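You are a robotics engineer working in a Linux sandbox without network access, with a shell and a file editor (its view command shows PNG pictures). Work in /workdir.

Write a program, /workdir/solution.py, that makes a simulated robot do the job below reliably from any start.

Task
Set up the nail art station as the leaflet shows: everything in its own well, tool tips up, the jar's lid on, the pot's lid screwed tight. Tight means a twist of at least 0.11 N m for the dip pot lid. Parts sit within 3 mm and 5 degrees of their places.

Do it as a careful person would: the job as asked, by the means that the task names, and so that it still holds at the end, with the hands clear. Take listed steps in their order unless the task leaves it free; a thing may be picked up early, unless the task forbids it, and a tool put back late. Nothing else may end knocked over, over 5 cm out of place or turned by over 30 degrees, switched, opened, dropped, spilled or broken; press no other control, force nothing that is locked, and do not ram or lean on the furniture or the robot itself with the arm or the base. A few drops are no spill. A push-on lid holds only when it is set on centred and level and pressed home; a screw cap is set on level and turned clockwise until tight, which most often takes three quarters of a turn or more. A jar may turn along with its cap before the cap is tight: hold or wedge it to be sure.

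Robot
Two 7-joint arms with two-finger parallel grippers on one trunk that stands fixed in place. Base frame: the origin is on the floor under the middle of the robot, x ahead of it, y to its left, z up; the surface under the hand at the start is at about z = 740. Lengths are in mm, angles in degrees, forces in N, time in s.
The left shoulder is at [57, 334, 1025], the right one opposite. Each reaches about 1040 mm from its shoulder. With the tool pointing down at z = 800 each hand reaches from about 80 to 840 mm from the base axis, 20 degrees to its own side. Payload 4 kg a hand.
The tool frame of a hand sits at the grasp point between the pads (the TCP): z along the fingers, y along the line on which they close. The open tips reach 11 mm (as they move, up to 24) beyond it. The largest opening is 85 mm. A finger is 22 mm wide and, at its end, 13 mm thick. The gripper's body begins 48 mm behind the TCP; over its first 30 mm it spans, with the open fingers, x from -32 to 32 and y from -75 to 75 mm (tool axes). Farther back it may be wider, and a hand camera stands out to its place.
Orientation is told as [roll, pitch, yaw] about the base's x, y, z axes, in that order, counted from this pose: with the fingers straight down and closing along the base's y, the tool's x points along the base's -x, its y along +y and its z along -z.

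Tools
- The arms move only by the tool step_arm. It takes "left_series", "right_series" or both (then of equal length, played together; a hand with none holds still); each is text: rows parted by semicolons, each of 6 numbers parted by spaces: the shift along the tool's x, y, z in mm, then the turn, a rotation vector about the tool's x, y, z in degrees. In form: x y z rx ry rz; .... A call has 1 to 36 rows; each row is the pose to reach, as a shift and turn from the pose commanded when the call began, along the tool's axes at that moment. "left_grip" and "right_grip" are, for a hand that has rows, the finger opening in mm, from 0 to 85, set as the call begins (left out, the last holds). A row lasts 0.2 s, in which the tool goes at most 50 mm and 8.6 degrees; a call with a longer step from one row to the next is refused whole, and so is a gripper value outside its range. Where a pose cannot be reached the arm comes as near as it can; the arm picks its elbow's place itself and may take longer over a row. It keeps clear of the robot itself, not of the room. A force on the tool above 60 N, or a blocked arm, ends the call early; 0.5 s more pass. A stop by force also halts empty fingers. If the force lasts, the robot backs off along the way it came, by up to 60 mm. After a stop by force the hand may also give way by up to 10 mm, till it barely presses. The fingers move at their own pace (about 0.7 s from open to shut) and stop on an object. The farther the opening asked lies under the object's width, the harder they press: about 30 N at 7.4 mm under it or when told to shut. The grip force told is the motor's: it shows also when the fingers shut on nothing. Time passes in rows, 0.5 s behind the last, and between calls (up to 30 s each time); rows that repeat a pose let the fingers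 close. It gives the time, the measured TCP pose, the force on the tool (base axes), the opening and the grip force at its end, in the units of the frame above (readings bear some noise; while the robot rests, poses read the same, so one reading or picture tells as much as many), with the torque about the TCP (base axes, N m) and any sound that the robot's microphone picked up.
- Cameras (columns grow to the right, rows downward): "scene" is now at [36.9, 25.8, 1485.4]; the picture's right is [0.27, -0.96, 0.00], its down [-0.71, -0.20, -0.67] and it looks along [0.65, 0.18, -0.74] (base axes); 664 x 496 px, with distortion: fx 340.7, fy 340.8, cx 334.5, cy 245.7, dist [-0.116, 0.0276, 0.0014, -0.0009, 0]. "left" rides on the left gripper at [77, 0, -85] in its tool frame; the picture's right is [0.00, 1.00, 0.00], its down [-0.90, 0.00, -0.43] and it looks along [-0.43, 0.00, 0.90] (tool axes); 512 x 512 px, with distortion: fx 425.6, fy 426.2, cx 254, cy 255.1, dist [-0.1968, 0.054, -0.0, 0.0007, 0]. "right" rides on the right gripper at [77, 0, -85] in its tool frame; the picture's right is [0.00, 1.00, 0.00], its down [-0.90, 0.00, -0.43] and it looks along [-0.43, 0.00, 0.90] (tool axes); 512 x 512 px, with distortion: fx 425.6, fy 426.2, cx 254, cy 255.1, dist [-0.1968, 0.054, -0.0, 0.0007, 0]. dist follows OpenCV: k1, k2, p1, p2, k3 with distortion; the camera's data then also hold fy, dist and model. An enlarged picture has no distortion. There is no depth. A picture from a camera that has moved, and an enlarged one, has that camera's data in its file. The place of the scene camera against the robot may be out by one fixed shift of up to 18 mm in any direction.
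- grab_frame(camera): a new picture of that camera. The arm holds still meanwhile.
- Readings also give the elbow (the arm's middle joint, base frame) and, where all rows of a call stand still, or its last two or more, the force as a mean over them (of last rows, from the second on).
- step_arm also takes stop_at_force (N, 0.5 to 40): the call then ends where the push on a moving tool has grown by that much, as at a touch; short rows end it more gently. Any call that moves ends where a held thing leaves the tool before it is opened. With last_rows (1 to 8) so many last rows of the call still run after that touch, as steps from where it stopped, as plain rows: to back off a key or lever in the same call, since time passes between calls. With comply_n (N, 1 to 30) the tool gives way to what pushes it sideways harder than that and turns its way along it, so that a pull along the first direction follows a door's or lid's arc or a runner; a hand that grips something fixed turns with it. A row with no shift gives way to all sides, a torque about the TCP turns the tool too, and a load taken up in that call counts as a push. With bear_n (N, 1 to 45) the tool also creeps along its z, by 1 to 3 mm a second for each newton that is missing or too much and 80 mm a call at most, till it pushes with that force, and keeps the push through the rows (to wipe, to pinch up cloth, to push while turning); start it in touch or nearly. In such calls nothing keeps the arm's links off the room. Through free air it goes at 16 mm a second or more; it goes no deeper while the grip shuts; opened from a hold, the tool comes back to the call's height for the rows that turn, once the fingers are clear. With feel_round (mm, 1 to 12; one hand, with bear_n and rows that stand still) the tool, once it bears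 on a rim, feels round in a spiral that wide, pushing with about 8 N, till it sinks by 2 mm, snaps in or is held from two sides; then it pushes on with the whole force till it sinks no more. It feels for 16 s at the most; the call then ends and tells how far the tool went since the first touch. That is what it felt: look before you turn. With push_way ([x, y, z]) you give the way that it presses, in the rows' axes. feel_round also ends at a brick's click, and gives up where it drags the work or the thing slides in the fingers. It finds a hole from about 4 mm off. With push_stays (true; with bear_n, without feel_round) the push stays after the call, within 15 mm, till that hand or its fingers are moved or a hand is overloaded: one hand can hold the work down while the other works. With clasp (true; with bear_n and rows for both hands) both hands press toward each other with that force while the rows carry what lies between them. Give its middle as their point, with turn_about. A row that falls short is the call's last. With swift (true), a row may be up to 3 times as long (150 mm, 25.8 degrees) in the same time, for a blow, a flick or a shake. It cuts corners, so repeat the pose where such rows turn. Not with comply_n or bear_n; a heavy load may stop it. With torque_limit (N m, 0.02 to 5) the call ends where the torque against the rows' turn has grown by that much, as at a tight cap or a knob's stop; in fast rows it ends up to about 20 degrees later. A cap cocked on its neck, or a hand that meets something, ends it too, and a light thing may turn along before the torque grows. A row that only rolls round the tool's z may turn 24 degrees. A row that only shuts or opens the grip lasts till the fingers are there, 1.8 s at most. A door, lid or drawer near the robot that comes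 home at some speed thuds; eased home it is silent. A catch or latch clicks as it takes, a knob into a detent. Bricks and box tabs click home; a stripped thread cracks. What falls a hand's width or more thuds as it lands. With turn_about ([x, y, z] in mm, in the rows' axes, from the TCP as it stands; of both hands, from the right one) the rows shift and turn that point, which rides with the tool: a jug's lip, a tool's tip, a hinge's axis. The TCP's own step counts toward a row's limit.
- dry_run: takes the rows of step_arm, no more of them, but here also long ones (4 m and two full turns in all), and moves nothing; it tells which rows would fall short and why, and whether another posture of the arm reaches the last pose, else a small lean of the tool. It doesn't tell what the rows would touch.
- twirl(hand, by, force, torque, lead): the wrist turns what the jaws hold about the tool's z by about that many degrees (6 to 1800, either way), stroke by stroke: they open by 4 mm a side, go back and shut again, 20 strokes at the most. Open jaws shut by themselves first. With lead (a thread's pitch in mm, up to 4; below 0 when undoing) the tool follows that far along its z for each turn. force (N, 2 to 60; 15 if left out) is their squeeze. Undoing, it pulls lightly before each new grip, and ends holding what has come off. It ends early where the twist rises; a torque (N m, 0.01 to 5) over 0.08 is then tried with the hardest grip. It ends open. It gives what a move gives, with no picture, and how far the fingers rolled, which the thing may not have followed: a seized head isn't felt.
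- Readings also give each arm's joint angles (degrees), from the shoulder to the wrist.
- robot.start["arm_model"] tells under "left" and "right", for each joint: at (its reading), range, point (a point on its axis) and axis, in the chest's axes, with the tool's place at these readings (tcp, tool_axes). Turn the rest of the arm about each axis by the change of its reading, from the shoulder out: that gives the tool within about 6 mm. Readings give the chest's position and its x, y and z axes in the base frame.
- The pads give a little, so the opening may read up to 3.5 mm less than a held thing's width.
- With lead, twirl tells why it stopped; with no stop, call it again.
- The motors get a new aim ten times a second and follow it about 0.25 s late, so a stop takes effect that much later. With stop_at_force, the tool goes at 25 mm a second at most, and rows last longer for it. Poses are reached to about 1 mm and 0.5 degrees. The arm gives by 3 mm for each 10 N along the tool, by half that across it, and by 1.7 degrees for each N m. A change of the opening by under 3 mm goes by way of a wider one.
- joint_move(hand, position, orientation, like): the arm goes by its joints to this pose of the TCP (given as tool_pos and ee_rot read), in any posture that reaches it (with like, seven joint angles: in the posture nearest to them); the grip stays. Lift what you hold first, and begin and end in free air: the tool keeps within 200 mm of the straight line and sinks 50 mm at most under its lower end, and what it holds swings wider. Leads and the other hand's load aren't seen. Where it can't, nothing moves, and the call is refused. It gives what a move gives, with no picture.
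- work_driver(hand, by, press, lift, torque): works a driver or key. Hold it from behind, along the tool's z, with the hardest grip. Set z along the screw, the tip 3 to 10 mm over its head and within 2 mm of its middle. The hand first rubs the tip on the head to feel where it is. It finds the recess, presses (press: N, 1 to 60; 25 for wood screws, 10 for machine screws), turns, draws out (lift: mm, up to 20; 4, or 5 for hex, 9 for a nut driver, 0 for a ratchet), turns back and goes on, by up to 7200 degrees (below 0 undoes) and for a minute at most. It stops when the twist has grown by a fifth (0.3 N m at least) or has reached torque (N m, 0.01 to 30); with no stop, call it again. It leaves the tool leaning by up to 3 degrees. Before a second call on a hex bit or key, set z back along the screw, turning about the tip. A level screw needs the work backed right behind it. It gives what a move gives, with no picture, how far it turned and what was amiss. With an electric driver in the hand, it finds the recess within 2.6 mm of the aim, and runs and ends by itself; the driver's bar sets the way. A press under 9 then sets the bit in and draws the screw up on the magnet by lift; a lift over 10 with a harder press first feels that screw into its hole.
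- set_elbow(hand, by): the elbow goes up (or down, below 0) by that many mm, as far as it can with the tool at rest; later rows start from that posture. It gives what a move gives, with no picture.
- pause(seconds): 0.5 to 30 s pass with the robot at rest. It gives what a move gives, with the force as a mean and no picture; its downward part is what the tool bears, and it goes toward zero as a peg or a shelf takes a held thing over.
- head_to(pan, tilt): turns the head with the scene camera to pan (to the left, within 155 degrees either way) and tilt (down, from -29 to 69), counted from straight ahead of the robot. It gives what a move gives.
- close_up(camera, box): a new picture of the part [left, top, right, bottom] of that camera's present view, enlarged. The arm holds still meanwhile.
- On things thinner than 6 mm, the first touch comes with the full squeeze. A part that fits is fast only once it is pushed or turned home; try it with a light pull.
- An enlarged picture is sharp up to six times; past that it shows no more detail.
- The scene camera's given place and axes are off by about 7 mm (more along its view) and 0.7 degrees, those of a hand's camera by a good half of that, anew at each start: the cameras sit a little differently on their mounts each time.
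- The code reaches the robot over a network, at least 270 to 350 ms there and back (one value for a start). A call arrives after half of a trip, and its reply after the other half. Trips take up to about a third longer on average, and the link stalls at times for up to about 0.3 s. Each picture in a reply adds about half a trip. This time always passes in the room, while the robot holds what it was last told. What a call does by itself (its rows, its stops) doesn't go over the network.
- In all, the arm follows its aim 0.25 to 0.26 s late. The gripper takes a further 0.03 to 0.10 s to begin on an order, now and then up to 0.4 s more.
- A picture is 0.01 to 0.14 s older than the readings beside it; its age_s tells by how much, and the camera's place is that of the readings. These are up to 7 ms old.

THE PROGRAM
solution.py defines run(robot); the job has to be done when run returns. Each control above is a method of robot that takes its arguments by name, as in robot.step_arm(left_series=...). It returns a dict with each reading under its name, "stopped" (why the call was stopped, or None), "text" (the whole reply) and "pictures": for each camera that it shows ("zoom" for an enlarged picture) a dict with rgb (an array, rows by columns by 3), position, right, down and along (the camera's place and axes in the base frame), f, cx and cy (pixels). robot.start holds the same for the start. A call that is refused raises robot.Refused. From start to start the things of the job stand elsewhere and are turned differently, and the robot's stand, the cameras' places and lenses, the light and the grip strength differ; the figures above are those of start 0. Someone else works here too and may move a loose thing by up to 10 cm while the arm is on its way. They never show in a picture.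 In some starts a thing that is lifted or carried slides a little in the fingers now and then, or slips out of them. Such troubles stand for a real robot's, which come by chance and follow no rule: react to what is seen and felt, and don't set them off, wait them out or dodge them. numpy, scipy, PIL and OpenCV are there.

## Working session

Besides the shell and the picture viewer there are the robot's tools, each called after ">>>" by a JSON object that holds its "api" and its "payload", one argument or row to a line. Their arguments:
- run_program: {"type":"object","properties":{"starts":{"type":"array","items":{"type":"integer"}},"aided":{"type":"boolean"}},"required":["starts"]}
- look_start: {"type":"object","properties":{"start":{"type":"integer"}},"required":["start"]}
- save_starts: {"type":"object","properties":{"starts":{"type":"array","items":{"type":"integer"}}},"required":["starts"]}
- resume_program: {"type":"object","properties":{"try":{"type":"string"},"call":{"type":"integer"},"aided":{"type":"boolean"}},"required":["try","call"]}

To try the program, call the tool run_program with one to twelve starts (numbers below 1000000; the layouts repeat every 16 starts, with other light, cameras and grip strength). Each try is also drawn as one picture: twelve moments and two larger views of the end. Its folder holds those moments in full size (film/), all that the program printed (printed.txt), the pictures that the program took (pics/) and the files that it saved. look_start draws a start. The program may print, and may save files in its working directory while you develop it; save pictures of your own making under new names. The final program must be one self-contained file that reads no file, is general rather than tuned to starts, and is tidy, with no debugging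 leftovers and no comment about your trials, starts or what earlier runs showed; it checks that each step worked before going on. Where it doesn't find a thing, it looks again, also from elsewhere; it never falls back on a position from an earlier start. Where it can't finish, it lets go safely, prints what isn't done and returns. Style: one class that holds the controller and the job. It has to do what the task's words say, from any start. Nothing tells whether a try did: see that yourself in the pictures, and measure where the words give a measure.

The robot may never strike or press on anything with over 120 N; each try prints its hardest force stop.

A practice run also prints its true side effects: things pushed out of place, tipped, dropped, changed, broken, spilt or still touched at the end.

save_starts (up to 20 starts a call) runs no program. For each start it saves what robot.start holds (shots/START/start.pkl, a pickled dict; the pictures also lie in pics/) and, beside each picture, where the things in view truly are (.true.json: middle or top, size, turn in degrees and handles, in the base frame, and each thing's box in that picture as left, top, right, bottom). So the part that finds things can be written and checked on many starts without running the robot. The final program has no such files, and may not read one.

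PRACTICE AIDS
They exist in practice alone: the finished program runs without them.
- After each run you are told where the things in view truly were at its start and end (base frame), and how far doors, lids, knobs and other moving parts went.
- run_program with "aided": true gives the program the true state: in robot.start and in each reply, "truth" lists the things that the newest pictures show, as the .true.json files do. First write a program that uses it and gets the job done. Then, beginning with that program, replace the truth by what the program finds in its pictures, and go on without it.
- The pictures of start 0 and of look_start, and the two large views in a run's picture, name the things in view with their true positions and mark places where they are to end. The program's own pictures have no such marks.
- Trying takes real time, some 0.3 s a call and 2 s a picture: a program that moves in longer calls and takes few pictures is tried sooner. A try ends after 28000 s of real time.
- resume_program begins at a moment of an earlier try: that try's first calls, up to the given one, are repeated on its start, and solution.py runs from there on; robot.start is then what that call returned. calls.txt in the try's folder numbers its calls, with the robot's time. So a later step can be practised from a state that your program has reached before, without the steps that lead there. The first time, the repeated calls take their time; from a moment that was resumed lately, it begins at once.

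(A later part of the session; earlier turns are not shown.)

```bash
cd /workdir/dev; cat p1_model.py p2_parts.py
```

```text
"""Sets up the nail art station as its leaflet shows.

Lengths are in mm and angles in degrees.  A pose is a 4 x 4 matrix; a part's own frame has its
origin in the middle of its underside and z along its axis.
"""
from contextlib import suppress
from functools import lru_cache
from itertools import islice, product
from types import SimpleNamespace

import cv2
import numpy as np
from scipy.spatial import ConvexHull, cKDTree
from scipy.spatial.transform import Rotation

# ---------------------------------------------------------------------------------- geometry

UP = np.array([0.0, 0.0, 1.0])
inv = np.linalg.inv
norm = np.linalg.norm


def shift(x=0.0, y=0.0, z=0.0):
    pose = np.eye(4)
    pose[:3, 3] = x, y, z
    return pose


def turn(x=0.0, y=0.0, z=0.0):
    """The turn by a rotation vector."""
    pose = np.eye(4)
    pose[:3, :3] = Rotation.from_rotvec([x, y, z], degrees=True).as_matrix()
    return pose


def step(vector):
    """The pose for a shift and a rotation vector."""
    return shift(*vector[:3]) @ turn(*vector[3:])


def vector_of(pose):
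    return np.r_[pose[:3, 3], Rotation.from_matrix(pose[:3, :3]).as_rotvec(degrees=True)]


def apply(pose, points):
    return np.asarray(points, float) @ pose[:3, :3].T + pose[:3, 3]


def wrap(angle, period=360.0):
    return (angle + period / 2) % period - period / 2


def bearing(way):
    return np.degrees(np.arctan2(way[1], way[0]))


def angle_between(a, b):
    return np.degrees(np.arctan2(norm(np.cross(a, b)), np.dot(a, b)))


def tilt_of(pose):
    return angle_between(pose[:3, 2], UP)


def ramp(value, zero, one):
    return np.clip((value - zero) / (one - zero), 0.0, 1.0)


def grid(reach, pitch):
    """Level offsets within a circle."""
    line = np.arange(-(reach // pitch), reach // pitch + 1) * pitch
    spots = np.stack(np.meshgrid(line, line, [0.0]), -1).reshape(-1, 3)
    return spots[norm(spots, axis=1) <= reach + 1e-6]


# ------------------------------------------------------------------------------------ shapes


def ring(z, size, power=2.0, centre=(0.0, 0.0)):
    """A level circle; with a higher power, a square with rounded corners."""
    angle = np.linspace(0, 2 * np.pi, 40, endpoint=False)
    cos, sin = np.cos(angle), np.sin(angle)
    radius = size / (abs(cos) ** power + abs(sin) ** power) ** (1 / power)
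    return np.c_[centre[0] + radius * cos, centre[1] + radius * sin, 0 * angle + z]


def rectangle(z, half_x, half_y, centre=(0.0, 0.0)):
    signs = np.array([[1, 1], [-1, 1], [-1, -1], [1, -1]])
    return np.c_[signs * [half_x, half_y] + centre, [z] * 4]


def solid(colour, *loops):
    """The convex body round these loops of points."""
    corners = np.vstack(loops).astype(float)
    hull = ConvexHull(corners)
    middle = (corners.min(0) + corners.max(0)) / 2
    return SimpleNamespace(colour=colour, corners=corners, faces=corners[hull.simplices], middle=middle,
                           planes=np.unique(hull.equations.round(4), axis=0),
                           reach=norm(corners - middle, axis=1).max())


def lathe(colour, *profile):
    return solid(colour, *(ring(*section) for section in profile))


def skin(body):
    """Points spread over a body's surface."""
    pitch = np.clip(body.reach / 8, 6, 12)
    count = int(2 * body.reach / pitch) + 1
    shares = np.array([(a, b, count - a - b) for a in range(count + 1) for b in range(count + 1 - a)])
    points = np.vstack([body.corners, *(shares / count @ body.faces)])
    return points[np.unique(np.round(points / pitch), axis=0, return_index=True)[1]]


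def part(solids, rims=(), square=False, girth=None, **facts):
    """A part: its convex bodies, the one of its telling colour first, and its sharp edges."""
    corners = np.vstack([body.corners for body in solids])
    return SimpleNamespace(solids=solids, rims=rims, corners=corners, height=corners[:, 2].max(),
                           radius=norm(corners[:, :2], axis=1).max(), square=square, girth=girth,
                           skin=np.vstack([skin(body) for body in solids]), **facts)


def gap(bodies, pose, points):
    """The least distance, or somewhat less, from these points to the bodies at this pose."""
    local, least = apply(inv(pose), points), 50.0
    for body in bodies:
        near = local[(abs(local - body.middle) < body.reach + least).all(1)]
        if len(near):
            least = min(least, (near @ body.planes[:, :3].T + body.planes[:, 3]).max(1).min())
    return least


# ------------------------------------------------------------------------------- the station

DESK = 740.0        # the desk's height until it has been measured
WORK_AREA = (230, 920, -540, 680)
TOP = 34.0          # the organiser's height
WELLS = {           # middle, half size and depth of each well in the organiser's frame
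    "jar": (-32.3, 40.4, 27.2, 20), "pot": (-110.0, 40.4, 26.3, 22),
    "saucer": (107.3, -39.8, 29.2, 7), "cocoa": (39.6, -41.6, 16.2, 18),
    "jade": (-12.4, -41.5, 16.3, 18), "ivory": (-64.4, -41.5, 16.3, 18),
    "amber": (-118.0, -41.5, 18.7, 18), "flat brush": (119.6, 45.2, 4.9, 27.5),
    "striping brush": (79.6, 45.2, 4.9, 27.5), "marbling tool": (39.6, 45.2, 4.9, 27.5),
}
ORGANISER = part(
    [solid("wood", rectangle(0, 150, 80), rectangle(TOP, 150, 80))],
    [rectangle(TOP, size, size, (x, y)) if name in ("pot", "jade", "ivory") else ring(TOP, size, 2, (x, y))
     for name, (x, y, size, _) in WELLS.items()], square=True)
LEAFLET = part([solid("paper", rectangle(0, 210, 1.5), rectangle(265, 210, 1.5, (0, 135)))], square=True)
REST = part([solid(None, rectangle(0, 36, 56), rectangle(18, 36, 56))])


def sunk(organiser, points):
    """How deep the deepest of these points lies in the desk or the organiser, with some leeway at edges."""
    x, y, z = np.moveaxis(apply(inv(organiser), points), -1, 0)
    surface = TOP * ((abs(x) < 147) & (abs(y) < 77))
    for a, b, size, depth in WELLS.values():
        surface = surface - depth * (np.maximum(abs(x - a), abs(y - b)) < size + 3)
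    return (surface - z).max(-1)


def bottle(colour, cap, size, power):
    body = lathe(colour, (4, size, power), (27.5, size, power), (33, size - 1.4, power), (36.4, 11.5))
    return part([body, lathe(cap, (36.4, 10.85), (73, 9.7), (76, 9))], [ring(76, 9)], square=power > 2,
                tips=43, width=21, period=90 if power > 2 else None, waist=17, girth=2 * size)


def tool(colour, length, period=None):
    head = [lathe("steel", (100, 3.9), (105, 3.8), (118, 2.3)), lathe(None, (118, 1.5), (length, 1))]
    return part([lathe(colour, (0, 2.8), (2, 3.9), (100, 3.9)), *head],
                tips=77, width=8, period=period, waist=48, girth=8)


# tips: how far above its underside a part is gripped, and width: how wide it is there.
# waist and girth: the same for a part that is gripped from the side or from below.
# period: the turn after which it looks the same in the leaflet (None: any turn).
PARTS = {
    "jar": part([lathe("purple", (0, 25.3), (1.2, 26), (58, 26))], [ring(58, 26), ring(58, 23.1)],
                tips=34, width=52, period=None, waist=14, girth=52),
    "pot": part([lathe("teal", (0, 24.1, 5), (1.6, 25, 5), (50.5, 25, 5), (54.4, 22.4, 5)),
                 lathe("teal", (54.4, 19.4), (64, 19.4))], [ring(64, 19.4), ring(63.5, 17.5)],
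                square=True, tips=32, width=50, period=180, waist=14, girth=50),
    "jar lid": part([lathe("beech", (7.4, 27), (12.7, 27)), lathe("beech", (12.7, 6.7), (28.5, 8), (30, 5.7))],
                    [ring(12.7, 27)], tips=16.5, width=16, period=None, waist=10, girth=54),
    "pot lid": part([lathe("pink", (0, 23.8), (12.3, 23.8), (14, 22.7))], [ring(14, 22.7)],
                    tips=3.5, width=47, period=None, waist=6, girth=47),
    "saucer": part([lathe("cream", (2, 28.3), (18, 28.3))], [ring(18, 28.3), ring(18, 24.9)],
                   tips=11, width=56, period=360, waist=9, girth=56),
    "cocoa": bottle("brown", "white", 15, 2),
    "jade": bottle("green", "white", 15, 4.1),
    "ivory": bottle("cream", "black", 15, 4.1),
    "amber": bottle("orange", "black", 17.5, 2),
    "flat brush": tool("yellow", 131, 180),
    "striping brush": tool("blue", 140),
    "marbling tool": tool("red", 134),
}
LABELS = [np.array([(-15, y, 26), (15, y, 26), (15, y, 48.5), (-15, y, 48.5)]) for y in (-25, 25)]
CLOSED_POT = part([PARTS["pot"].solids[0], lathe("pink", (55, 23.8), (67.3, 23.8), (69, 22.7))],
                  [ring(69, 22.7), *LABELS], square=True, tips=32, width=50, period=180, waist=14, girth=50)
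TOOLS = ("flat brush", "striping brush", "marbling tool")
LIDS = {"jar lid": ("jar", 51.0), "pot lid": ("pot", 55.0)}     # what each closes, and at which height
```

```bash
cd /workdir/dev; cat p3_vision.py
```

```text
# ------------------------------------------------------------------------------------ vision

# Hue with its spread, saturation range, and brightness range counted in the desk's brightness.
COLOURS = {
    "wood": (26, 13, 0.30, 0.80, 0.7, 99), "beech": (36, 18, 0.00, 0.68, 1.3, 99),
    "teal": (166, 20, 0.28, 1.00, 0.0, 99), "purple": (282, 42, 0.17, 0.75, 0.0, 99),
    "pink": (333, 16, 0.22, 0.80, 0.8, 99), "orange": (25, 12, 0.72, 1.00, 0.6, 99),
    "green": (128, 24, 0.38, 1.00, 0.0, 99), "brown": (14, 26, 0.30, 1.00, 0.0, 1.5),
    "cream": (40, 25, 0.00, 0.42, 1.3, 99), "white": (40, 180, 0.00, 0.28, 1.4, 99),
    "black": (40, 180, 0.00, 0.60, 0.0, 1.0), "red": (352, 14, 0.50, 1.00, 0.6, 99),
    "blue": (221, 16, 0.42, 1.00, 0.5, 99), "yellow": (52, 11, 0.36, 1.00, 1.0, 99),
    "steel": (40, 180, 0.00, 0.32, 1.2, 99), "paper": (50, 24, 0.06, 0.26, 0.85, 99),
    "desk": (40, 180, 0.00, 0.26, 0.0, 99),
}


def make_view(picture, pose, ground):
    """A picture with its lens and its camera's pose, balanced so that the desk at these spots is grey."""
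    rgb = cv2.GaussianBlur(picture["rgb"].astype(np.float32), (0, 0), 0.7)
    view = SimpleNamespace(
        rgb=rgb, pose=pose, focal=np.array([picture["f"], picture.get("fy", picture["f"])]),
        centre=np.array([picture["cx"], picture["cy"]]), size=np.array(rgb.shape[1::-1]),
        lens=np.array(picture.get("dist", np.zeros(5))), likeness={}, blockers=[])
    pixels = project(view, ground)
    colours = sample(rgb, pixels[in_picture(view, pixels)])
    for colours, tint in ((colours, 0.45), (rgb.reshape(-1, 3), 0.27)):
        top = colours.max(1, initial=0)
        grey = colours[(top - colours.min(1, initial=255) < tint * top) & (top > 20) & (top < 215)]
        if len(grey) > 15:
            break
    desk = np.median(grey, axis=0) if len(grey) else np.full(3, 70.0)
    gain = 1 + (desk.mean() / desk - 1) * ramp(rgb.max(2), 255, 215)[..., None]
    view.hsv, view.level = cv2.cvtColor((rgb * gain).astype(np.float32), cv2.COLOR_RGB2HSV), min(desk.mean(), 130)
    return view


def camera_pose(picture):
    pose = shift(*picture["position"])
    axes = np.stack([picture["right"], picture["down"], picture["along"]], 1)
    pose[:3, :3] = Rotation.from_matrix(axes).as_matrix()
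    return pose


def project(view, points):
    local = (points - view.pose[:3, 3]) @ view.pose[:3, :3]
    depth = np.maximum(local[..., 2], 1.0)
    x, y = np.clip(local[..., 0] / depth, -2, 2), np.clip(local[..., 1] / depth, -2, 2)
    k1, k2, p1, p2, k3 = view.lens
    r = x * x + y * y
    gain = 1 + r * (k1 + r * (k2 + r * k3))
    bent = np.stack([x * gain + 2 * p1 * x * y + p2 * (r + 2 * x * x),
                     y * gain + 2 * p2 * x * y + p1 * (r + 2 * y * y)], -1)
    return bent * view.focal + view.centre


def pixels_per_mm(view, point):
    return view.focal[0] / max((point - view.pose[:3, 3]) @ view.pose[:3, 2], 50.0)


def in_picture(view, pixels, margin=2.0):
    return ((pixels >= margin) & (pixels <= view.size - 1 - margin)).all(-1)


def sample(image, pixels):
    """The image at these pixels, and nought outside it."""
    flat = pixels.reshape(-1, 2).astype(np.float32)
    padded = np.vstack([flat, np.zeros((1024 - len(flat) % 1024, 2), np.float32)])
    values = cv2.remap(image, padded.reshape(-1, 1024, 2), None, cv2.INTER_LINEAR)
    return values.reshape(len(padded), -1)[:len(flat)].reshape(pixels.shape[:-1] + image.shape[2:])


def likeness(view, colour):
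    """How much each pixel looks like the colour, from 0 to 1."""
    if colour not in view.likeness:
        hue, spread, pale, deep, dark, bright = COLOURS[colour]
        h, s, v = cv2.split(view.hsv)
        glare = ramp(v, 180, 215)       # bright colours pale and drift
        tint = ramp(abs(wrap(h - hue)) - 12 * glare, spread + 10, spread)
        shade = ramp(v / view.level, dark - 0.25, dark) * ramp(v / view.level, bright + 0.5, bright)
        depth = ramp(s, deep + 0.12, deep)
        if pale:
            depth *= ramp(s * (1 + 0.5 * glare), max(pale - 0.12, pale / 2), pale)
        else:
            tint = np.maximum(tint, ramp(s, 0.2, 0.1))
        burnt = 0.6 * ramp(view.rgb.min(2), 205, 235) * (dark >= 0.8)       # light colours burn out to white
        view.likeness[colour] = np.maximum(tint * shade * depth, burnt).astype(np.float32)
    return view.likeness[colour]


def hidden(eye, points, blockers):
    """Which points lie behind or in one of the blockers: (solid, pose, added thickness)."""
    covered = np.zeros(len(points), bool)
    for body, pose, margin in blockers:
        back = inv(pose)
        start = apply(back, eye)
        rays = apply(back, points) - start
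        nearest = np.clip(rays @ (body.middle - start) / (rays * rays).sum(1), 0, 1)
        near = norm(start + nearest[:, None] * rays - body.middle, axis=1) < body.reach + margin + 1
        if near.any():
            outside = body.planes[:, :3] @ start + body.planes[:, 3] - margin
            slope = rays[near] @ body.planes[:, :3].T
            crossing = -outside / np.where(abs(slope) < 1e-9, 1e-9, slope)
            enter = np.where(slope < 0, crossing, 0).max(1)
            leave = np.where(slope >= 0, crossing, 1).min(1)
            covered[near] |= np.maximum(enter, 0) < np.minimum(leave, 1)
    return covered


def outline(view, model, pose, blockers=()):
    """Points on the edges that a part shows at this pose, with their normals in the picture."""
    eye = view.pose[:3, 3]
    loops = []
    for index, body in enumerate(model.solids):
        if body.colour is None:
            continue
        local = apply(inv(view.pose) @ pose, body.corners)
        flat = (local[:, :2] / np.maximum(local[:, 2:], 1.0)).astype(np.float32)
        order = cv2.convexHull(flat, clockwise=False, returnPoints=False).ravel()
        loops.append((index, body.corners[order]))
    loops += [(-1, rim) for rim in model.rims]
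    pitch = max(model.radius, model.height / 2) ** 0.5 / 2.6
    points, tangents, owners = [], [], []
    for index, loop in loops:
        sides = np.roll(loop, -1, 0) - loop
        shares = np.maximum(norm(sides, axis=1) / pitch, 0.6)
        ends = np.cumsum(shares)
        marks = np.arange(0.5, ends[-1])
        which = np.searchsorted(ends, marks)
        points.append(loop[which] + sides[which] * (1 - (ends[which] - marks) / shares[which])[:, None])
        tangents.append(sides[which] / norm(sides[which], axis=1)[:, None])
        owners.append(np.full(len(marks), index))
    points, tangents, owners = np.vstack(points), np.vstack(tangents), np.concatenate(owners)
    world = apply(pose, points)
    pixels = project(view, world)
    along = project(view, apply(pose, points + 0.1 * tangents)) - pixels
    normals = np.c_[along[:, 1], -along[:, 0]] / (norm(along, axis=1)[:, None] + 1e-9)
    facing = ~hidden(eye, world, [(body, pose, -0.25) for body in model.solids])
    shown = facing & ~hidden(eye, world, [*view.blockers, *blockers])
    return SimpleNamespace(points=points[shown], normals=normals[shown], owners=owners[shown],
                           whole=max(facing.sum(), 1))


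def shown_share(view, model, pose, blockers):
    """How much of a part at this pose would show in the picture."""
    edges = outline(view, model, pose, blockers)
    return in_picture(view, project(view, apply(pose, edges.points))).sum() / edges.whole


def contrast(one, other):
    return norm(one - other, axis=-1) / ((one + other).mean(-1) + 40)


def scores(view, model, edges, world, inset):
    """For sets of edge points: how well the colours fit, and how much contrast the edges have."""
    pixels = project(view, world)
    inner, outer = pixels - inset * edges.normals, pixels + inset * edges.normals
    seen = in_picture(view, pixels, inset)
    change = ramp(contrast(sample(view.rgb, inner), sample(view.rgb, outer)), 0.02, 0.22) * seen
    coloured, weight = 0.0, 1e-6
    for index, body in enumerate(model.solids):
        own = edges.owners == index
        if own.any():
            like = likeness(view, body.colour)
            fit = sample(like, inner[:, own]) * change[:, own]
            if body.colour != "black":
                fit *= 1 - 0.5 * sample(like, outer[:, own])
            share = (2.0 if index == 0 else 0.3 if body.colour == "black" else 1.0)
            coloured = coloured + share * fit.mean(1)
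            weight += share
    return coloured / weight + np.zeros(len(world)), change.sum(1) / max(len(edges.points), 1)


def measure(view, edges, pose, reach):
    """The nearest clear edge in the picture across each edge point, within so many pixels."""
    pixels = project(view, apply(pose, edges.points))
    pitch = 0.5 if reach < 8 else 1.0
    offsets = np.arange(-reach - 3 * pitch, reach + 3.1 * pitch, pitch)
    line = pixels[:, None] + edges.normals[:, None] * offsets[:, None]
    profile = sample(view.rgb, line)
    slope = norm(profile[:, 4:] - profile[:, :-4], axis=-1)
    strength = contrast(profile[:, 4:], profile[:, :-4])[:, 1:-1]
    peak = (slope[:, 1:-1] >= slope[:, :-2]) & (slope[:, 1:-1] > slope[:, 2:])
    merit = peak * np.minimum(strength, 0.5) * np.exp(-0.5 * (offsets[3:-3] / reach) ** 2)
    best, row = merit.argmax(1), np.arange(len(pixels))
    left, middle, right = (slope[row, best + k] for k in range(3))
    offset = offsets[3:-3][best] + pitch * 0.5 * (left - right) / (left - 2 * middle + right - 1e-6)
    weight = peak[row, best] * ramp(strength[row, best], 0.025, 0.14) * in_picture(view, line).all(1)
    offset = np.where(weight > 0, offset, 0.0)
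    return SimpleNamespace(view=view, points=edges.points, normals=edges.normals, weight=weight,
                           pixels=pixels + edges.normals * offset[:, None], outer=edges.owners >= 0)


def misfit(marks, pose, swell):
    """By how many pixels the edges of a part at this pose, with its outline swollen, miss the measured ones."""
    pixels = project(marks.view, apply(pose, marks.points))
    return ((pixels - marks.pixels) * marks.normals).sum(1) + swell * marks.outer


def solve(residuals, weight, start, spread, scale, rounds=3):
    """Robust least squares, each unknown drawn to nought according to its spread."""
    unknowns = np.array(start, float)
    pull = 1 / np.asarray(spread, float) ** 2
    for _ in range(rounds):
        error = residuals(unknowns)
        slopes = np.stack([residuals(unknowns + nudge) - error
                           for nudge in 0.01 * np.eye(len(unknowns))], 1) / 0.01
        weighted = slopes.T * (weight / (1 + (error / scale) ** 2) / (2 * scale) ** 2)
        unknowns -= np.linalg.solve(weighted @ slopes + np.diag(pull),
                                    weighted @ error + pull * unknowns)
    return unknowns


def refine(views, model, posed, spread, reach, blockers=()):
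    """Fits a part's edges to the pictures from so many mm off.  posed(unknowns) gives its pose.

    One more unknown stands for how much thinner or thicker blur and shading make the part look.
    """
    unknowns = np.zeros(len(spread) + 1)
    pose = posed(unknowns[:-1])
    for share, least in ((1.0, 3.5), (0.7, 3.0), (0.45, 2.5), (0.25, 2.0), (0.1, 2.0)):
        shown = [(view, outline(view, model, pose, blockers)) for view in views]
        shown = [(view, edges) for view, edges in shown
                 if in_picture(view, project(view, apply(pose, edges.points))).sum() >= 12]
        if not shown:
            return SimpleNamespace(pose=pose, score=0.0, support=0.0)
        pixels = [max(share * reach * pixels_per_mm(view, pose[:3, 3]), least) for view, _ in shown]
        marks = [measure(view, edges, pose, far) for (view, edges), far in zip(shown, pixels)]
        unknowns = solve(lambda u: np.concatenate([misfit(some, posed(u[:-1]), u[-1]) for some in marks]),
                         np.concatenate([some.weight for some in marks]), unknowns, [*spread, 0.2],
                         max(max(pixels) / 5, 0.45), rounds=2)
        pose = posed(unknowns[:-1])
    colour, support, share = np.transpose([grade(model, edges, some, pose, np.clip(unknowns[-1], -0.8, 0.8))
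                                           for (_, edges), some in zip(shown, marks)])
    colour, support = (np.average(values, weights=share) for values in (colour, support))
    enough = ramp(share.max(), 0.08, 0.3)
    return SimpleNamespace(pose=pose, score=np.sqrt(support * colour) * enough, support=support * enough)


def grade(model, edges, marks, pose, swell):
    """How well a fit's colours and edges agree with the picture, and how much of it shows: 0 to 1."""
    view, world = marks.view, apply(pose, edges.points)
    seen = max(in_picture(view, project(view, world)).sum(), 1)
    scale = pixels_per_mm(view, world.mean(0))
    close = ramp(abs(misfit(marks, pose, swell)), max(1.6, 0.8 * scale), max(0.8, 0.4 * scale))
    colour = scores(view, model, edges, world[None], max(1.8, 1.3 * scale))[0][0] * len(world) / seen
    return min(colour, 1.0), (marks.weight * close).sum() / seen, seen / min(edges.whole, 250)


def about_middle(model, pose, vector):
    """The pose shifted, and turned about the part's middle, along the axes of its frame of reference."""
    middle = apply(pose, [0, 0, model.height / 2])
    return shift(*middle) @ step(vector) @ shift(*-middle) @ pose


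def refine_level(views, model, pose, blockers=(), reach=5.0, rise=0.01):
    """Fits a part that rests on something level, whose height is known to within rise."""
    swivel = 10 if model.square or abs(pose[2, 2]) < 0.99 else 0.01
    return refine(views, model, lambda u: about_middle(model, pose, [*u[:3], 0, 0, u[3]]),
                  [2 * reach, 2 * reach, rise, swivel], reach, blockers)


def refine_freely(views, model, pose, blockers=(), reach=4.0, tilt=5.0):
    return refine(views, model, lambda u: about_middle(model, pose, u),
                  [2 * reach] * 3 + [tilt] * 3, reach, blockers)


def probes(body, attitude):
    """A few points within a body in this attitude."""
    spokes = body.corners[::len(body.corners) // 7] - body.middle
    return apply(attitude, body.middle + np.vstack([0.4 * spokes, 0.88 * spokes]))


def ratings(view, model, attitude, spots, blockers=()):
    """How well a part in this attitude matches the picture at each of these spots, which lie close together."""
    edges = outline(view, model, shift(*spots.mean(0)) @ attitude, blockers)
    if len(edges.points) < 0.25 * edges.whole:
        return np.zeros(len(spots))
    thin = slice(None, None, max(len(edges.points) // int(1.5 * model.radius + 20), 1))
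    edges = SimpleNamespace(points=edges.points[thin], normals=edges.normals[thin], owners=edges.owners[thin])
    inset = max(2.5 * pixels_per_mm(view, spots.mean(0) + apply(attitude, model.solids[0].middle)), 2.0)
    colour, edge = scores(view, model, edges, spots[:, None] + apply(attitude, edges.points), inset)
    return colour * (0.5 + edge)


def distinct(guesses, keep):
    """So many of the best rated poses, leaving out those that are much like a better one."""
    chosen = []
    for _, pose in sorted(guesses, key=lambda guess: -guess[0]):
        gaps = (vector_of(inv(other) @ pose) for other in chosen)
        if len(chosen) < keep and all(norm(apart[:3]) > 12 or norm(apart[3:]) > 20 for apart in gaps):
            chosen.append(pose)
    return chosen


def search(view, model, attitudes, spots, blockers=(), keep=4):
    """The likeliest poses of a part, from these attitudes (poses over the origin) at these spots."""
    body, eye, guesses = model.solids[0], view.pose[:3, 3], []
    present = cv2.blur(likeness(view, body.colour), (5, 5))
    spots = spots[in_picture(view, project(view, spots), -60)]
    for attitude in attitudes:
        likely = spots[sample(present, project(view, spots[:, None] + probes(body, attitude))).mean(1) > 0.2]
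        tiles = np.round(likely[:, :2] / (0.3 * (eye[2] - DESK)))
        for tile in np.unique(tiles, axis=0):
            group = likely[(tiles == tile).all(1)]
            total = ratings(view, model, attitude, group)
            guesses += [(total[k], shift(*group[k]) @ attitude) for k in np.argsort(-total)[:6] if total[k] > 0]
    return [pose for pose in distinct(guesses, 3 * keep)
            if hidden(eye, apply(pose, body.corners[::5]), blockers).mean() <= 0.8][:keep]


def plan_of(views, colour, spots):
    """How much each spot shows the colour in any of the pictures."""
    return np.max([sample(likeness(view, colour), project(view, spots)) for view in views], axis=0)


def desk_spots(views, height):
    """Spots that are on the desk, well away from its edges."""
    spots = sheet(WORK_AREA, 5, height)
    plan = (cv2.blur(plan_of(views, "desk", spots), (5, 5)) > 0.7).astype(np.uint8)
    plan = cv2.dilate(np.pad(plan, 30), np.ones((21, 21)))
    plan = cv2.erode(plan, np.ones((39, 39)))[30:-30, 30:-30]
    return spots[::4, ::4][plan[::4, ::4] > 0]


def stencil(views, colour, spots, inner, outer, keep=3, yaws=range(0, 180, 4)):
    """Level poses at which a box of this colour shows within an outer box that lacks it.

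    The spots are a square grid; a box is given by its least and greatest x and y.
    """
    plan = plan_of(views, colour, spots)
    pitch = spots[1, 0, 0] - spots[0, 0, 0]
    half = int(norm(np.abs(outer).reshape(2, 2).max(1)) / pitch) + 1
    offsets = np.moveaxis(np.mgrid[-half:half + 1, -half:half + 1], 0, -1) * pitch
    best, turns = np.zeros(plan.shape), np.zeros(plan.shape)
    for yaw in yaws:
        x, y = np.moveaxis(offsets @ turn(z=yaw)[:2, :2], -1, 0)
        inside, around = (ramp(np.min([x - a, b - x, y - c, d - y], axis=0), -pitch / 2, pitch / 2)
                          for a, b, c, d in (inner, outer))
        kernel = inside / inside.sum() - (around - inside) / (around - inside).sum()
        answer = cv2.filter2D(plan, -1, kernel.astype(np.float32), borderType=cv2.BORDER_CONSTANT)
        best, turns = np.maximum(best, answer), np.where(answer > best, yaw, turns)
    poses = []
    while len(poses) < keep and best.max() > 0.15:
        cell = np.unravel_index(best.argmax(), best.shape)
        poses.append(shift(*spots[cell]) @ turn(z=turns[cell]))
        best[norm(spots - spots[cell], axis=-1) < 0.4 * (inner[1] - inner[0])] = 0
    return poses


def around(point, reach):
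    return point[0] - reach, point[0] + reach, point[1] - reach, point[1] + reach


def sheet(area, pitch, height):
    """A square grid of spots over an area, which is given by its least and greatest x and y."""
    lines = np.arange(*area[:2], pitch), np.arange(*area[2:], pitch), [height]
    return np.stack(np.meshgrid(*lines, indexing="ij"), -1)[:, :, 0].astype(float)


def lying(model, pose):
    """A part on its side along the pose's x, the middle of its main body over the pose's origin."""
    return pose @ shift(-model.solids[0].middle[2], 0, model.girth / 2) @ turn(y=90) @ turn(z=90)


def find_upright(views, model, area, height, blockers):
    """Fits of a part that stands at this height in the area."""
    attitudes = [turn(z=yaw) for yaw in ((0, 30, 60) if model.square else (0,))]
    spots = sheet(area, 3.5, height).reshape(-1, 3)
    return [refine_level(views, model, pose, blockers)
            for view in views for pose in search(view, model, attitudes, spots, blockers)]


def find_lying(views, model, area, height, blockers):
    """Fits of a part that lies on its side at about this height in the area."""
    box = np.array([-1, 1, 0, 0]) * model.solids[0].middle[2] + np.array([0, 0, -1, 1]) * model.girth / 2
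    spots = sheet(area, 2.0, height + model.girth / 2)
    poses = stencil(views, model.solids[0].colour, spots, box, box + [-10, 10, -7, 7], keep=4)
    return [refine_level(views, model, lying(model, pose @ shift(z=-model.girth / 2) @ turn(z=yaw)),
                         blockers, reach=6.0) for pose in poses for yaw in (0, 180)]


def patches(views, model, area, floor, blockers):
    """Up to three clouds of spots at which the pictures agree on a patch of a part's colour and size."""
    spots = np.vstack([sheet(area, 4, floor + height).reshape(-1, 3) for height in range(4, 112, 4)])
    merits = []
    for view in views:
        like, size = likeness(view, model.solids[0].colour), model.girth * pixels_per_mm(view, spots.mean(0))
        patch = cv2.GaussianBlur(like, (0, 0), size / 5) - cv2.GaussianBlur(like, (0, 0), 0.8 * size)
        merits.append(sample(patch, project(view, spots)))
    likely = np.sort(merits, axis=0)[-2] > 0.06
    spots, merits = spots[likely], np.array(merits)[:, likely]
    shown = np.array([in_picture(view, project(view, spots))
                      & ~hidden(view.pose[:3, 3], spots, [*view.blockers, *blockers]) for view in views])
    merit = (np.sqrt(merits.clip(0)) * shown).sum(0) / (shown.sum(0) + 0.5) * (shown.sum(0) > 1)
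    clouds = []
    while len(clouds) < 3 and merit.max(initial=0) > 0.15:
        apart = norm(spots - spots[merit.argmax()], axis=1)
        near = apart < model.solids[0].reach
        clouds.append(spots[np.argsort(-merit * near)[:min((merit * near > 0.6 * merit.max()).sum(), 900)]])
        merit[near] = 0
    return clouds


def all_attitudes(model):
    """Attitudes spread over all the ways that a part may point, with its main body's middle at the origin."""
    middle = model.solids[0].middle
    pitch = np.clip(600 / (model.height - middle[2]), 8, 15)
    return [turn(z=azimuth) @ turn(y=tilt) @ turn(z=spin) @ shift(*-middle)
            for tilt in np.linspace(0, 180, 2 * round(90 / pitch) + 1)
            for azimuth in np.linspace(0, 360, int(360 / pitch * np.sin(np.radians(tilt))) + 1, endpoint=False)
            for spin in ((30, 60, 90) if model.square else (90,))]


def find_anyhow(views, model, cloud, organiser, blockers):
    """Fits of a part in any attitude, with the middle of its main body in this cloud of spots."""
    body, guesses, centre = model.solids[0], [], cloud.mean(0)
    present = [cv2.blur(likeness(view, body.colour), (5, 5)) for view in views]
    blockers = [blocker for blocker in blockers
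                if norm(apply(blocker[1], blocker[0].middle) - centre) < blocker[0].reach + 110]
    for attitude in all_attitudes(model):
        spots = cloud[sunk(organiser, cloud[:, None] + apply(attitude, body.corners[::6])) < 3]
        points = spots[:, None] + probes(body, attitude)
        merit = np.mean([sample(image, project(view, points)).mean(1) for view, image in zip(views, present)], axis=0)
        if (merit > 0.2).any():
            spots = spots[np.argsort(-merit)[:80]]
            guesses.append((merit.max(), attitude, spots))
    rated = []
    for _, attitude, spots in sorted(guesses, key=lambda guess: -guess[0])[:600]:
        total = sum(ratings(view, model, attitude, spots, blockers) for view in views)
        rated.append((total.max(), shift(*spots[total.argmax()]) @ attitude))
    return [refine_freely(views, model, pose, blockers, reach=6, tilt=10) for pose in distinct(rated, 6)]


def best_of(fits):
    return max(fits, key=lambda fit: fit.score, default=SimpleNamespace(pose=None, score=0.0, support=0.0))


def dots_turn(view, pose):
    """How far the saucer's orange and blue dots are turned from where this pose has them, or None."""
    floor = grid(15, 0.4) + [0, 0, 5.5]
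    red, _, blue = sample(view.rgb, project(view, apply(pose, floor))).T
    warmth = (red - blue) / (red + blue + 10)
    dots = []
    for tint in (warmth - np.median(warmth), np.median(warmth) - warmth):
        core = np.argsort(-tint)[:30]
        near = norm(floor - np.median(floor[core], axis=0), axis=1) < 5
        weights = near * ramp(tint / (tint[core[20]] + 1e-6), 0.3, 0.6) + 1e-9
        dots.append(np.average(floor, axis=0, weights=weights))
    if abs(norm(dots[1] - dots[0]) - 17) > 2:
        return None
    return bearing(dots[1] - dots[0]) + 31.5


def slit_turn(view, pose):
    """By how much (0 or 90) the slit in the pot's sponge, which runs along its labels, is turned, or None."""
    sponge = grid(11, 0.5) + [0, 0, 63]
    red = sample(view.rgb, project(view, apply(pose, sponge)))[:, 0]
    along, across, _ = sponge[np.argsort(red)[:60]].var(0)
    return 0 if along > 4 * across else 90 if across > 4 * along else None
```

```bash
cd /workdir/dev; cat p4_hand.py; sed -n 1,330p p5_robot.py
```

```text
# ---------------------------------------------------------------------------- hands and arms

SIDES = {"left": 1, "right": -1}
OTHER = {"left": "right", "right": "left"}
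DOWN = np.diag([-1.0, 1.0, -1.0, 1.0])
MOUNT = shift(77, 0, -85) @ turn(y=-25.5) @ turn(z=90)      # a hand camera's pose by the drawing
UPPER_ARM, FOREARM, WRIST = 421.0, 314.0, 310.0
STEEP = 60      # the most that a hand leans when it sets a part down upright


def hand_pose(point, yaw, lean=0.0):
    """Fingers down, or leaning so that they point away from the camera's side."""
    return shift(*point) @ turn(z=yaw) @ turn(y=-lean) @ DOWN


def fingertip(width):
    """How far the fingertips reach beyond the grasp point at this opening."""
    return np.sqrt(57.5 ** 2 - (width / 2 - 5.5) ** 2) - 33


@lru_cache(maxsize=None)
def grasp_on(name, yaw, lean=0):
    """A hand's pose in a part's frame: on its upper end or, beyond a steep lean, round its waist."""
    model, slant = PARTS[name], np.radians(abs(lean))
    if abs(lean) > STEEP:
        return hand_pose([0, 0, model.waist], yaw, lean) @ shift(z=8 - fingertip(model.girth))
    height = max(model.tips + 8, 2.5 + 8 * np.cos(slant) + 11 * np.sin(slant))
    return hand_pose([0, 0, height], yaw, lean) @ shift(z=8 - fingertip(model.width))


@lru_cache
def hand_solids(width):
    """The hand's bodies at this opening; the four of the fingers come first."""
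    tip, half = fingertip(width), width / 2
    pad = (11, [(half, tip), (half + 9, tip), (half + 14, tip - 12), (half + 14, tip - 38), (half, tip - 38)])
    links = (19, [(half + 1, tip - 40), (half + 17, tip - 28), (half + 32, tip - 50), (66, -72), (8, -80)])
    fingers = [solid(None, [(x, side * y, z) for x in (-depth, depth) for y, z in profile])
               for depth, profile in (pad, links) for side in (-1, 1)]
    return [*fingers, solid(None, rectangle(-48, 32, 45), rectangle(-78, 38, 68), rectangle(-100, 40, 68)),
            solid(None, rectangle(-68, 32, 48, (64, 0)), rectangle(-130, 36, 48, (68, 0))),
            solid(None, ring(-100, 50)[::5], ring(-WRIST - 45, 50)[::5])]


def posture(shoulder, pose):
    """For an arm with its elbow up: how far it is stretched, and its wrist's bend and roll.

    The roll runs from 0 to 360 between the last joint's stops.
    """
    span = apply(pose, [0, 0, -WRIST]) - shoulder
    stretch = norm(span)
    along = span / stretch
    rising = UP - along * along[2]
    near = (UPPER_ARM ** 2 - FOREARM ** 2 + stretch ** 2) / (2 * stretch)
    forearm = span - near * along - np.sqrt(max(UPPER_ARM ** 2 - near ** 2, 0)) * rising / norm(rising)
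    pivot = np.cross(forearm, pose[:3, 2]) @ pose[:3, :3]
    return stretch, angle_between(forearm, pose[:3, 2]), np.degrees(np.arctan2(-pivot[0], pivot[1])) % 360


def strain(shoulder, pose):
    """How awkward a pose is for an arm: infinite where it is out of reach."""
    stretch, bend, roll = posture(shoulder, pose)
    from_trunk = norm(apply(pose, [0, 0, -WRIST])[:2])
    if not (280 < stretch < 715 and 12 < bend < 108 and 25 < roll < 335 and from_trunk > 250):
        return np.inf
    return (8 * ((roll - 180) / 120) ** 2 + max(stretch - 680, 0) / 4 + max(330 - stretch, 0) / 4
            + max(25 - bend, 0))


def attitude_of(pose):
    """A hand's yaw, pitch and roll, counted from fingers down."""
    return Rotation.from_matrix((pose @ DOWN)[:3, :3]).as_euler("ZYX", degrees=True)


def between(start, end, count, extra=0.0):
    """So many poses on the way from start to end, with an extra turn about the vertical."""
    first = attitude_of(start)
    change = wrap(attitude_of(end) - first) + [extra, 0, 0]
    poses = []
    for share in np.arange(1, count + 1) / count:
        pose = shift(*(start[:3, 3] + share * (end[:3, 3] - start[:3, 3])))
        pose[:3, :3] = Rotation.from_euler("ZYX", first + share * change, degrees=True).as_matrix()
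        poses.append(pose @ DOWN)
    return poses


def line(start, end, pace=40.0, extra=0.0):
    """The rows from start to end, none longer than pace."""
    swing = norm(wrap(attitude_of(end) - attitude_of(start)) + [extra, 0, 0])
    count = max(norm(end[:3, 3] - start[:3, 3]) / pace, swing / 7.5, 1)
    return between(start, end, int(np.ceil(count)), extra)


# ---------------------------------------------------------------------------------- the robot

SEEN = 0.5          # the least score at which a part counts as found
TIGHT = 0.2         # the twist, in N m, to which the pot's lid is screwed; the task asks for 0.11
PITCH = 3.0         # of the pot's thread
RASTER = 3
TRIES = 8           # for each part


class Setback(Exception):
    """A step did not work out."""


class Station:
    """The controller and the job."""

    def __init__(self, robot):
        self.robot = robot
        self.readings = dict(robot.start)
        chest, arms = np.array(robot.start["chest position"]), robot.start["arm_model"]
        self.shoulders = {hand: chest + arms[hand]["point"][1] for hand in SIDES}
        self.mounts = dict.fromkeys(SIDES, MOUNT)
        self.scene_error = np.eye(4)
        self.desk = DESK
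        self.organiser = None
        self.leaflets = []
        self.rest = None
        self.ground = np.zeros((0, 3))      # spots that are safely on the desk
        self.models = dict(PARTS)
        self.places = {}        # where each part was last seen
        self.last_seen = {}     # the same for parts that have gone missing
        self.held = {}          # for a hand that holds a part: its name and its pose in the hand
        self.seated = set()     # the parts that have been put in their places
        self.mirages = []       # parts that the head took to be where a hand then did not find them

    # ------------------------------------------------------------------------------ readings

    def call(self, control, **arguments):
        try:
            reply = getattr(self.robot, control)(**arguments)
        except self.robot.Refused as refusal:
            raise Setback(f"a move was refused: {refusal}") from refusal
        self.readings.update(reply)
        return reply["stopped"]

    def tool(self, hand):
        pose = shift(*self.readings[f"{hand}_tool_pos"])
        pose[:3, :3] = Rotation.from_euler("xyz", self.readings[f"{hand}_ee_rot"], degrees=True).as_matrix()
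        return pose @ DOWN

    def width(self, hand):
        return self.readings[f"{hand}_width"]

    def bodies(self, width):
        return hand_solids(int(np.clip(round(width), 0, 85)))

    def load(self, hand):
        """The pose of the part that a hand holds."""
        return self.tool(hand) @ self.held[hand][1]

    # ----------------------------------------------------------------------- what stands where

    def parts_but(self, names):
        return [(self.models[name], pose) for name, pose in self.places.items() if name not in names]

    def obstacles(self, *names):
        """Points on all that stands on the desk, but for these parts."""
        things = [(ORGANISER, self.organiser), *((LEAFLET, pose) for pose in self.leaflets)]
        if self.rest is not None and not set(names) & set(TOOLS):
            things.append((REST, self.rest))
        return np.vstack([apply(pose, model.skin) for model, pose in things + self.parts_but(names)])

    def blockers(self, *names):
        """What may hide a thing from a camera, but for the things named."""
        things = self.parts_but(names)
        things += [(self.models[name], self.load(hand)) for hand, (name, *_) in self.held.items() if name not in names]
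        if "organiser" not in names:
            things.append((ORGANISER, self.organiser))
        return [(body, pose, 1.5) for model, pose in things for body in model.solids]

    def target(self, name):
        """Where the leaflet puts a part."""
        if name in LIDS:
            vessel, height = LIDS[name]
            return self.places[vessel] @ shift(z=height)
        x, y, _, depth = WELLS[name]
        return self.organiser @ shift(x, y, TOP - depth)

    def vacant(self, name, pose):
        """Whether a part could be here, given what else is."""
        middle = apply(pose, self.models[name].solids[0].middle)
        for leaflet in self.leaflets:
            x, y, _ = apply(inv(leaflet), middle)
            if abs(x) < 210 and y > 0:
                return False
        if sunk(self.organiser, apply(pose, self.models[name].skin)) > 4:
            return False
        return all(gap(model.solids, where, middle[None]) > 3 for model, where in self.parts_but([name]))

    # -------------------------------------------------------------------------------- moving

    def play(self, hand, poses, grip=None, **options):
        """Moves a hand through these poses, and tells why it stopped early if it did."""
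        if grip is not None:
            options[f"{hand}_grip"] = float(np.clip(grip, 0, 85))
        for first in range(0, len(poses), 30):
            back = inv(self.tool(hand))
            rows = (" ".join(f"{value:.2f}" for value in vector_of(back @ pose)) for pose in poses[first:first + 30])
            stopped = self.call("step_arm", **{f"{hand}_series": ";".join(rows)}, **options)
            if self.slipped(hand):
                raise Setback("it slipped out of the fingers")
            if stopped:
                return stopped
        return None

    def slipped(self, hand):
        return hand in self.held and self.width(hand) < self.held[hand][2] - 4

    def move(self, hand, goal, grip=None, pace=40.0):
        """Moves a hand straight to a pose through free air."""
        stopped = self.play(hand, line(self.tool(hand), goal, pace), grip)
        if stopped:
            raise Setback(stopped)

    def settle(self, hand, goal, within=0.8):
        """Moves a hand straight to a pose and corrects what it falls short by."""
        for _ in range(4):
            error = vector_of(inv(self.tool(hand)) @ goal)
            if norm(error[:3]) < within and norm(error[3:]) < 0.5 * within + 0.2:
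                return
            self.move(hand, goal, pace=20.0)
        if norm((self.tool(hand) - goal)[:3, 3]) > within + 2.5:
            raise Setback("the arm fell short")

    def feel(self, hand, goal, force, pace):
        """Moves a hand straight to a pose until it touches something; tells whether it did."""
        return self.play(hand, line(self.tool(hand), goal, pace), stop_at_force=force) is not None

    def grip(self, hand, width):
        self.play(hand, [self.tool(hand)], grip=width)

    def moving_bodies(self, hand, width):
        """A hand's bodies and those of its load, each with its pose in the hand."""
        groups = [(self.bodies(width), np.eye(4))]
        if hand in self.held:
            groups.append((self.models[self.held[hand][0]].solids, self.held[hand][1]))
        return groups

    def travel(self, hand, goal, grip=None, within=3.0):
        """Takes a hand to a pose by rising, crossing over everything, and coming down."""
        start = self.tool(hand)
        roll = 180 - SIDES[hand] * self.readings[f"{hand}_joint angles"][6]
        for pose in [start, *between(start, goal, 24)]:
            roll += wrap(posture(self.shoulders[hand], pose)[2] - roll)
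        extra = -360 * (roll // 360)
        groups = self.moving_bodies(hand, max(self.width(hand), grip or 0))
        corners = np.vstack([apply(inside, body.corners) for bodies, inside in groups for body in bodies])
        hang = max(-(corners @ pose[2, :3]).min() for pose in [start, *between(start, goal, 8, extra)])
        points = np.zeros((0, 3)) if self.organiser is None else self.obstacles()
        for height in self.desk + hang + np.arange(92, 300, 15):
            top, over = (shift(z=max(height - pose[2, 3], 0)) @ pose for pose in (start, goal))
            if all(gap(bodies, pose @ inside, points) > 12
                   for pose in line(top, over, 20, extra) for bodies, inside in groups):
                break
        rows = line(top, over, 40, extra)
        if top[2, 3] > start[2, 3] + 1:
            rows = line(start, top, 20) + [top] + rows
        stopped = self.play(hand, rows, grip)
        if stopped:
            raise Setback(stopped)
        self.settle(hand, goal, within)

    def park(self, hand):
        """Takes a hand out of the other's way and out of the head's view, and untwists its arm."""
        side = SIDES[hand]
        goal = hand_pose([460, 560 * side, self.desk + 280], 180)
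        if norm((self.tool(hand) - goal)[:3, 3]) > 20:
            self.travel(hand, goal, within=8.0)
            swivel, pitch, twist = self.readings[f"{hand}_joint angles"][:3]
            if (abs(swivel) > 80 or pitch < 0 or abs(twist) > 100) and hand not in self.held:
                self.call("joint_move", hand=hand, position=goal[:3, 3].tolist(), orientation=[0, 0, 180],
                          like=[15 * side, 25, -20 * side, 85, 10 * side, 75, -20 * side])

    def reach_out(self, hand, goal, grip=None):
        self.park(OTHER[hand])
        self.travel(hand, goal, grip)

    # -------------------------------------------------------------------------------- seeing

    def bare_desk(self, camera):
        """The spots on the desk that the organiser does not hide from a camera."""
        if self.organiser is None:
            return self.ground
        return self.ground[~hidden(camera[:3, 3], self.ground, [(ORGANISER.solids[0], self.organiser, 20)])]

    def look(self, hand):
        picture = self.robot.grab_frame(camera=hand)["pictures"][hand]
        pose = self.tool(hand) @ self.mounts[hand]
        view = make_view(picture, pose, self.bare_desk(pose))
        view.blockers = [(body, self.tool(hand), 1.5) for body in self.bodies(self.width(hand))[:4]]
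        view.blockers += [(body, self.tool(OTHER[hand]), 3.0) for body in self.bodies(self.width(OTHER[hand]))]
        return view

    def survey(self):
        """Three enlarged pictures of the desk from the head, with the arms out of the way."""
        for hand in SIDES:
            self.park(hand)
        self.call("head_to", pan=3, tilt=55)
        lens, views = self.robot.start["pictures"]["scene"], []
        for column in (-1, 0, 1):
            box = np.array([column - 1, -0.78, column + 1, 0.78]) * 0.45 * lens["f"] + [lens["cx"], lens["cy"]] * 2
            box = np.clip(box, 0, [*lens["rgb"].shape[1::-1]] * 2).astype(int).tolist()
            picture = self.robot.close_up(camera="scene", box=box)["pictures"]["zoom"]
            pose = self.scene_error @ camera_pose(picture)
            views.append(make_view(picture, pose, self.bare_desk(pose)))
        return views

    def find_organiser(self, views):
        box, blockers, fits = np.array([-150, 150, -80, 80]), self.blockers("organiser"), []
        for rough in stencil(views, "wood", sheet(WORK_AREA, 5, self.desk + TOP), box, box + [-30, 30, -30, 30]):
            view = min(views, key=lambda view: norm(project(view, rough[:3, 3]) - view.size / 2))
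            attitudes = [turn(z=bearing(rough[:, 0]) + yaw) for yaw in (-2, 0, 2, 178, 180, 182)]
            for pose in search(view, ORGANISER, attitudes, grid(24, 3) + rough[:3, 3] - TOP * UP, keep=3):
                fits.append(refine_level([view], ORGANISER, pose, blockers, reach=4, rise=3))
        fit = best_of(fits)
        if fit.score < SEEN:
            raise Setback("the organiser was not found")
        return fit.pose

    def find_leaflets(self, views):
        area = (apply(self.organiser, ORGANISER.corners)[:, 0].max(), 1000, -540, 900)
        poses = stencil(views, "paper", sheet(area, 4, self.desk), (-210, 210, 0, 36), (-240, 240, -24, 36),
                        keep=4, yaws=range(-120, -59, 3))
        self.leaflets = []
        for fit in sorted((refine_level(views, LEAFLET, pose, reach=12) for pose in poses), key=lambda fit: -fit.score):
            if fit.score > 0.4 and all(abs(apply(inv(other), fit.pose[:3, 3])[0]) > 380 for other in self.leaflets):
                self.leaflets.append(fit.pose)

    def find(self, views, name, area=WORK_AREA):
        """The best fit of a part in this area: a tool on the rest or the desk, anything else upright on the desk."""
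        model, blockers = self.models[name], self.blockers(name)
        if name in TOOLS:
            fits = [fit for height in ((14, 0) if self.rest is not None else (14,))
                    for fit in find_lying(views, model, area, self.desk + height, blockers)]
        else:
            fits = find_upright(views, model, area, self.desk, blockers)
        return best_of(fit for fit in fits if self.vacant(name, fit.pose))

    def find_parts(self, views):
        """Finds the parts that are not yet in place; the most telling ones go first."""
        names = ("jar", "pot", "pot lid", "amber", "jade", "cocoa", *TOOLS, "ivory", "saucer", "jar lid")
        names = [name for name in names if name not in self.seated]
        for name in names:
            self.places.pop(name, None)
        for name in names:
            fit = self.find(views, name)
            if fit.score > SEEN - 0.05 and not any(other == name and norm((pose - fit.pose)[:3, 3]) < 10
                                                   for other, pose in self.mirages):
                self.places[name] = fit.pose

    def resurvey(self):
        """New pictures from the head; the organiser is followed if they show it elsewhere."""
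        views = self.survey()
        fit = refine_level(views, ORGANISER, self.organiser, self.blockers("organiser"))
        if fit.support < 0.5:
            self.follow(self.find_organiser(views))
        return views

    def seek(self, name):
        """Looks for a part with a hand where it was last seen, then with the head, then with a hand all over."""
        near = self.last_seen.get(name, self.rest if name in TOOLS and self.rest is not None else self.organiser)
        near = apply(near, self.models[name].solids[0].middle)[:2]
        if name in self.last_seen and self.search_round(name, near):
            return
        self.find_parts(self.resurvey())
        spots = sheet(np.array(WORK_AREA) + [140, -90, 170, -100], 200, 0).reshape(-1, 3)[:, :2]
        for spot in [near, *sorted(spots, key=lambda spot: norm(spot - near))][:RASTER]:
            if name in self.places or self.search_round(name, spot):
                return
        raise Setback("it was not found")

    def search_round(self, name, spot):
        """Looks at a spot from three sides for a part in any attitude; tells whether it is there."""
        hand, model, blockers = "left" if spot[1] > 0 else "right", self.models[name], self.blockers(name)
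        stations = ((-100, 270, 130), (100, 270, 130), (0, 290, 90), (180, 290, 110), (50, 300, 60), (180, 300, 0))
        views = list(islice(self.views_round(hand, np.r_[spot, self.desk + 25], stations), 3))
        if len(views) < 2:
            return False
        fit = best_of([])
        for cloud in patches(views, model, around(spot, 140), self.desk, blockers):
            if fit.score < SEEN + 0.2:
                fits = find_anyhow(views, model, cloud, self.organiser, blockers)
                fit = best_of([fit, *(other for other in fits if self.vacant(name, other.pose))])
        if fit.score < SEEN + 0.05:
            return False
        self.places[name] = fit.pose
        if tilt_of(fit.pose) < 4:
            level = shift(*fit.pose[:3, 3]) @ turn(z=bearing(fit.pose[:, 0]))
            self.places[name] = refine_level(views, model, level, blockers, reach=3, rise=2).pose
        return True

    def views_round(self, hand, point, stations):
        """Pictures of a point from those stations (azimuth, height, distance out) that a hand can reach."""
        for azimuth, height, out in stations:
            pose = self.vantage(hand, point, bearing(point - self.shoulders[hand]) + SIDES[hand] * azimuth, height, out)
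            if pose is not None:
                self.reach_out(hand, pose, grip=85)
                yield self.look(hand)

    def vantage(self, hand, point, azimuth, height, out):
        """A pose from which a hand's camera, so high and so far out to that side, sees the point."""
        eye = point + apply(turn(z=azimuth), [out, 0, height])
        points, options = self.obstacles(), []
        for lean, swing in product((0, 15, 30, -15, -30), (0, -20, 20, -45, 45, -90, 90)):
            pose = hand_pose([0, 0, 0], azimuth + 180 + swing, lean)
            pose = shift(*(eye - apply(pose, MOUNT[:3, 3]))) @ pose
            askew = angle_between(point - eye, (pose @ MOUNT @ turn(x=6))[:3, 2])
            if askew < 20 and gap(self.bodies(85), pose, points) > 25:
                options.append((strain(self.shoulders[hand], pose) + askew, pose))
        cost, pose = min(options, key=lambda option: option[0], default=(np.inf, None))
        return pose if cost < np.inf else None

    def sight_organiser(self, view, rise=1.0):
        """The organiser's pose in a hand camera's picture, which may have it off in height by rise."""
        blockers = self.blockers("organiser")
        last = shift(z=self.desk - self.organiser[2, 3]) @ self.organiser
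        fits = [refine_level([view], ORGANISER, last, blockers, 4, rise)]
        if fits[0].support < 0.7:
            attitudes = [turn(z=bearing(last[:, 0]) + yaw) for yaw in (-3, 0, 3)]
            guesses = [pose for height in {0, *np.round([-0.1 * rise, 0.1 * rise]) * 8}
```

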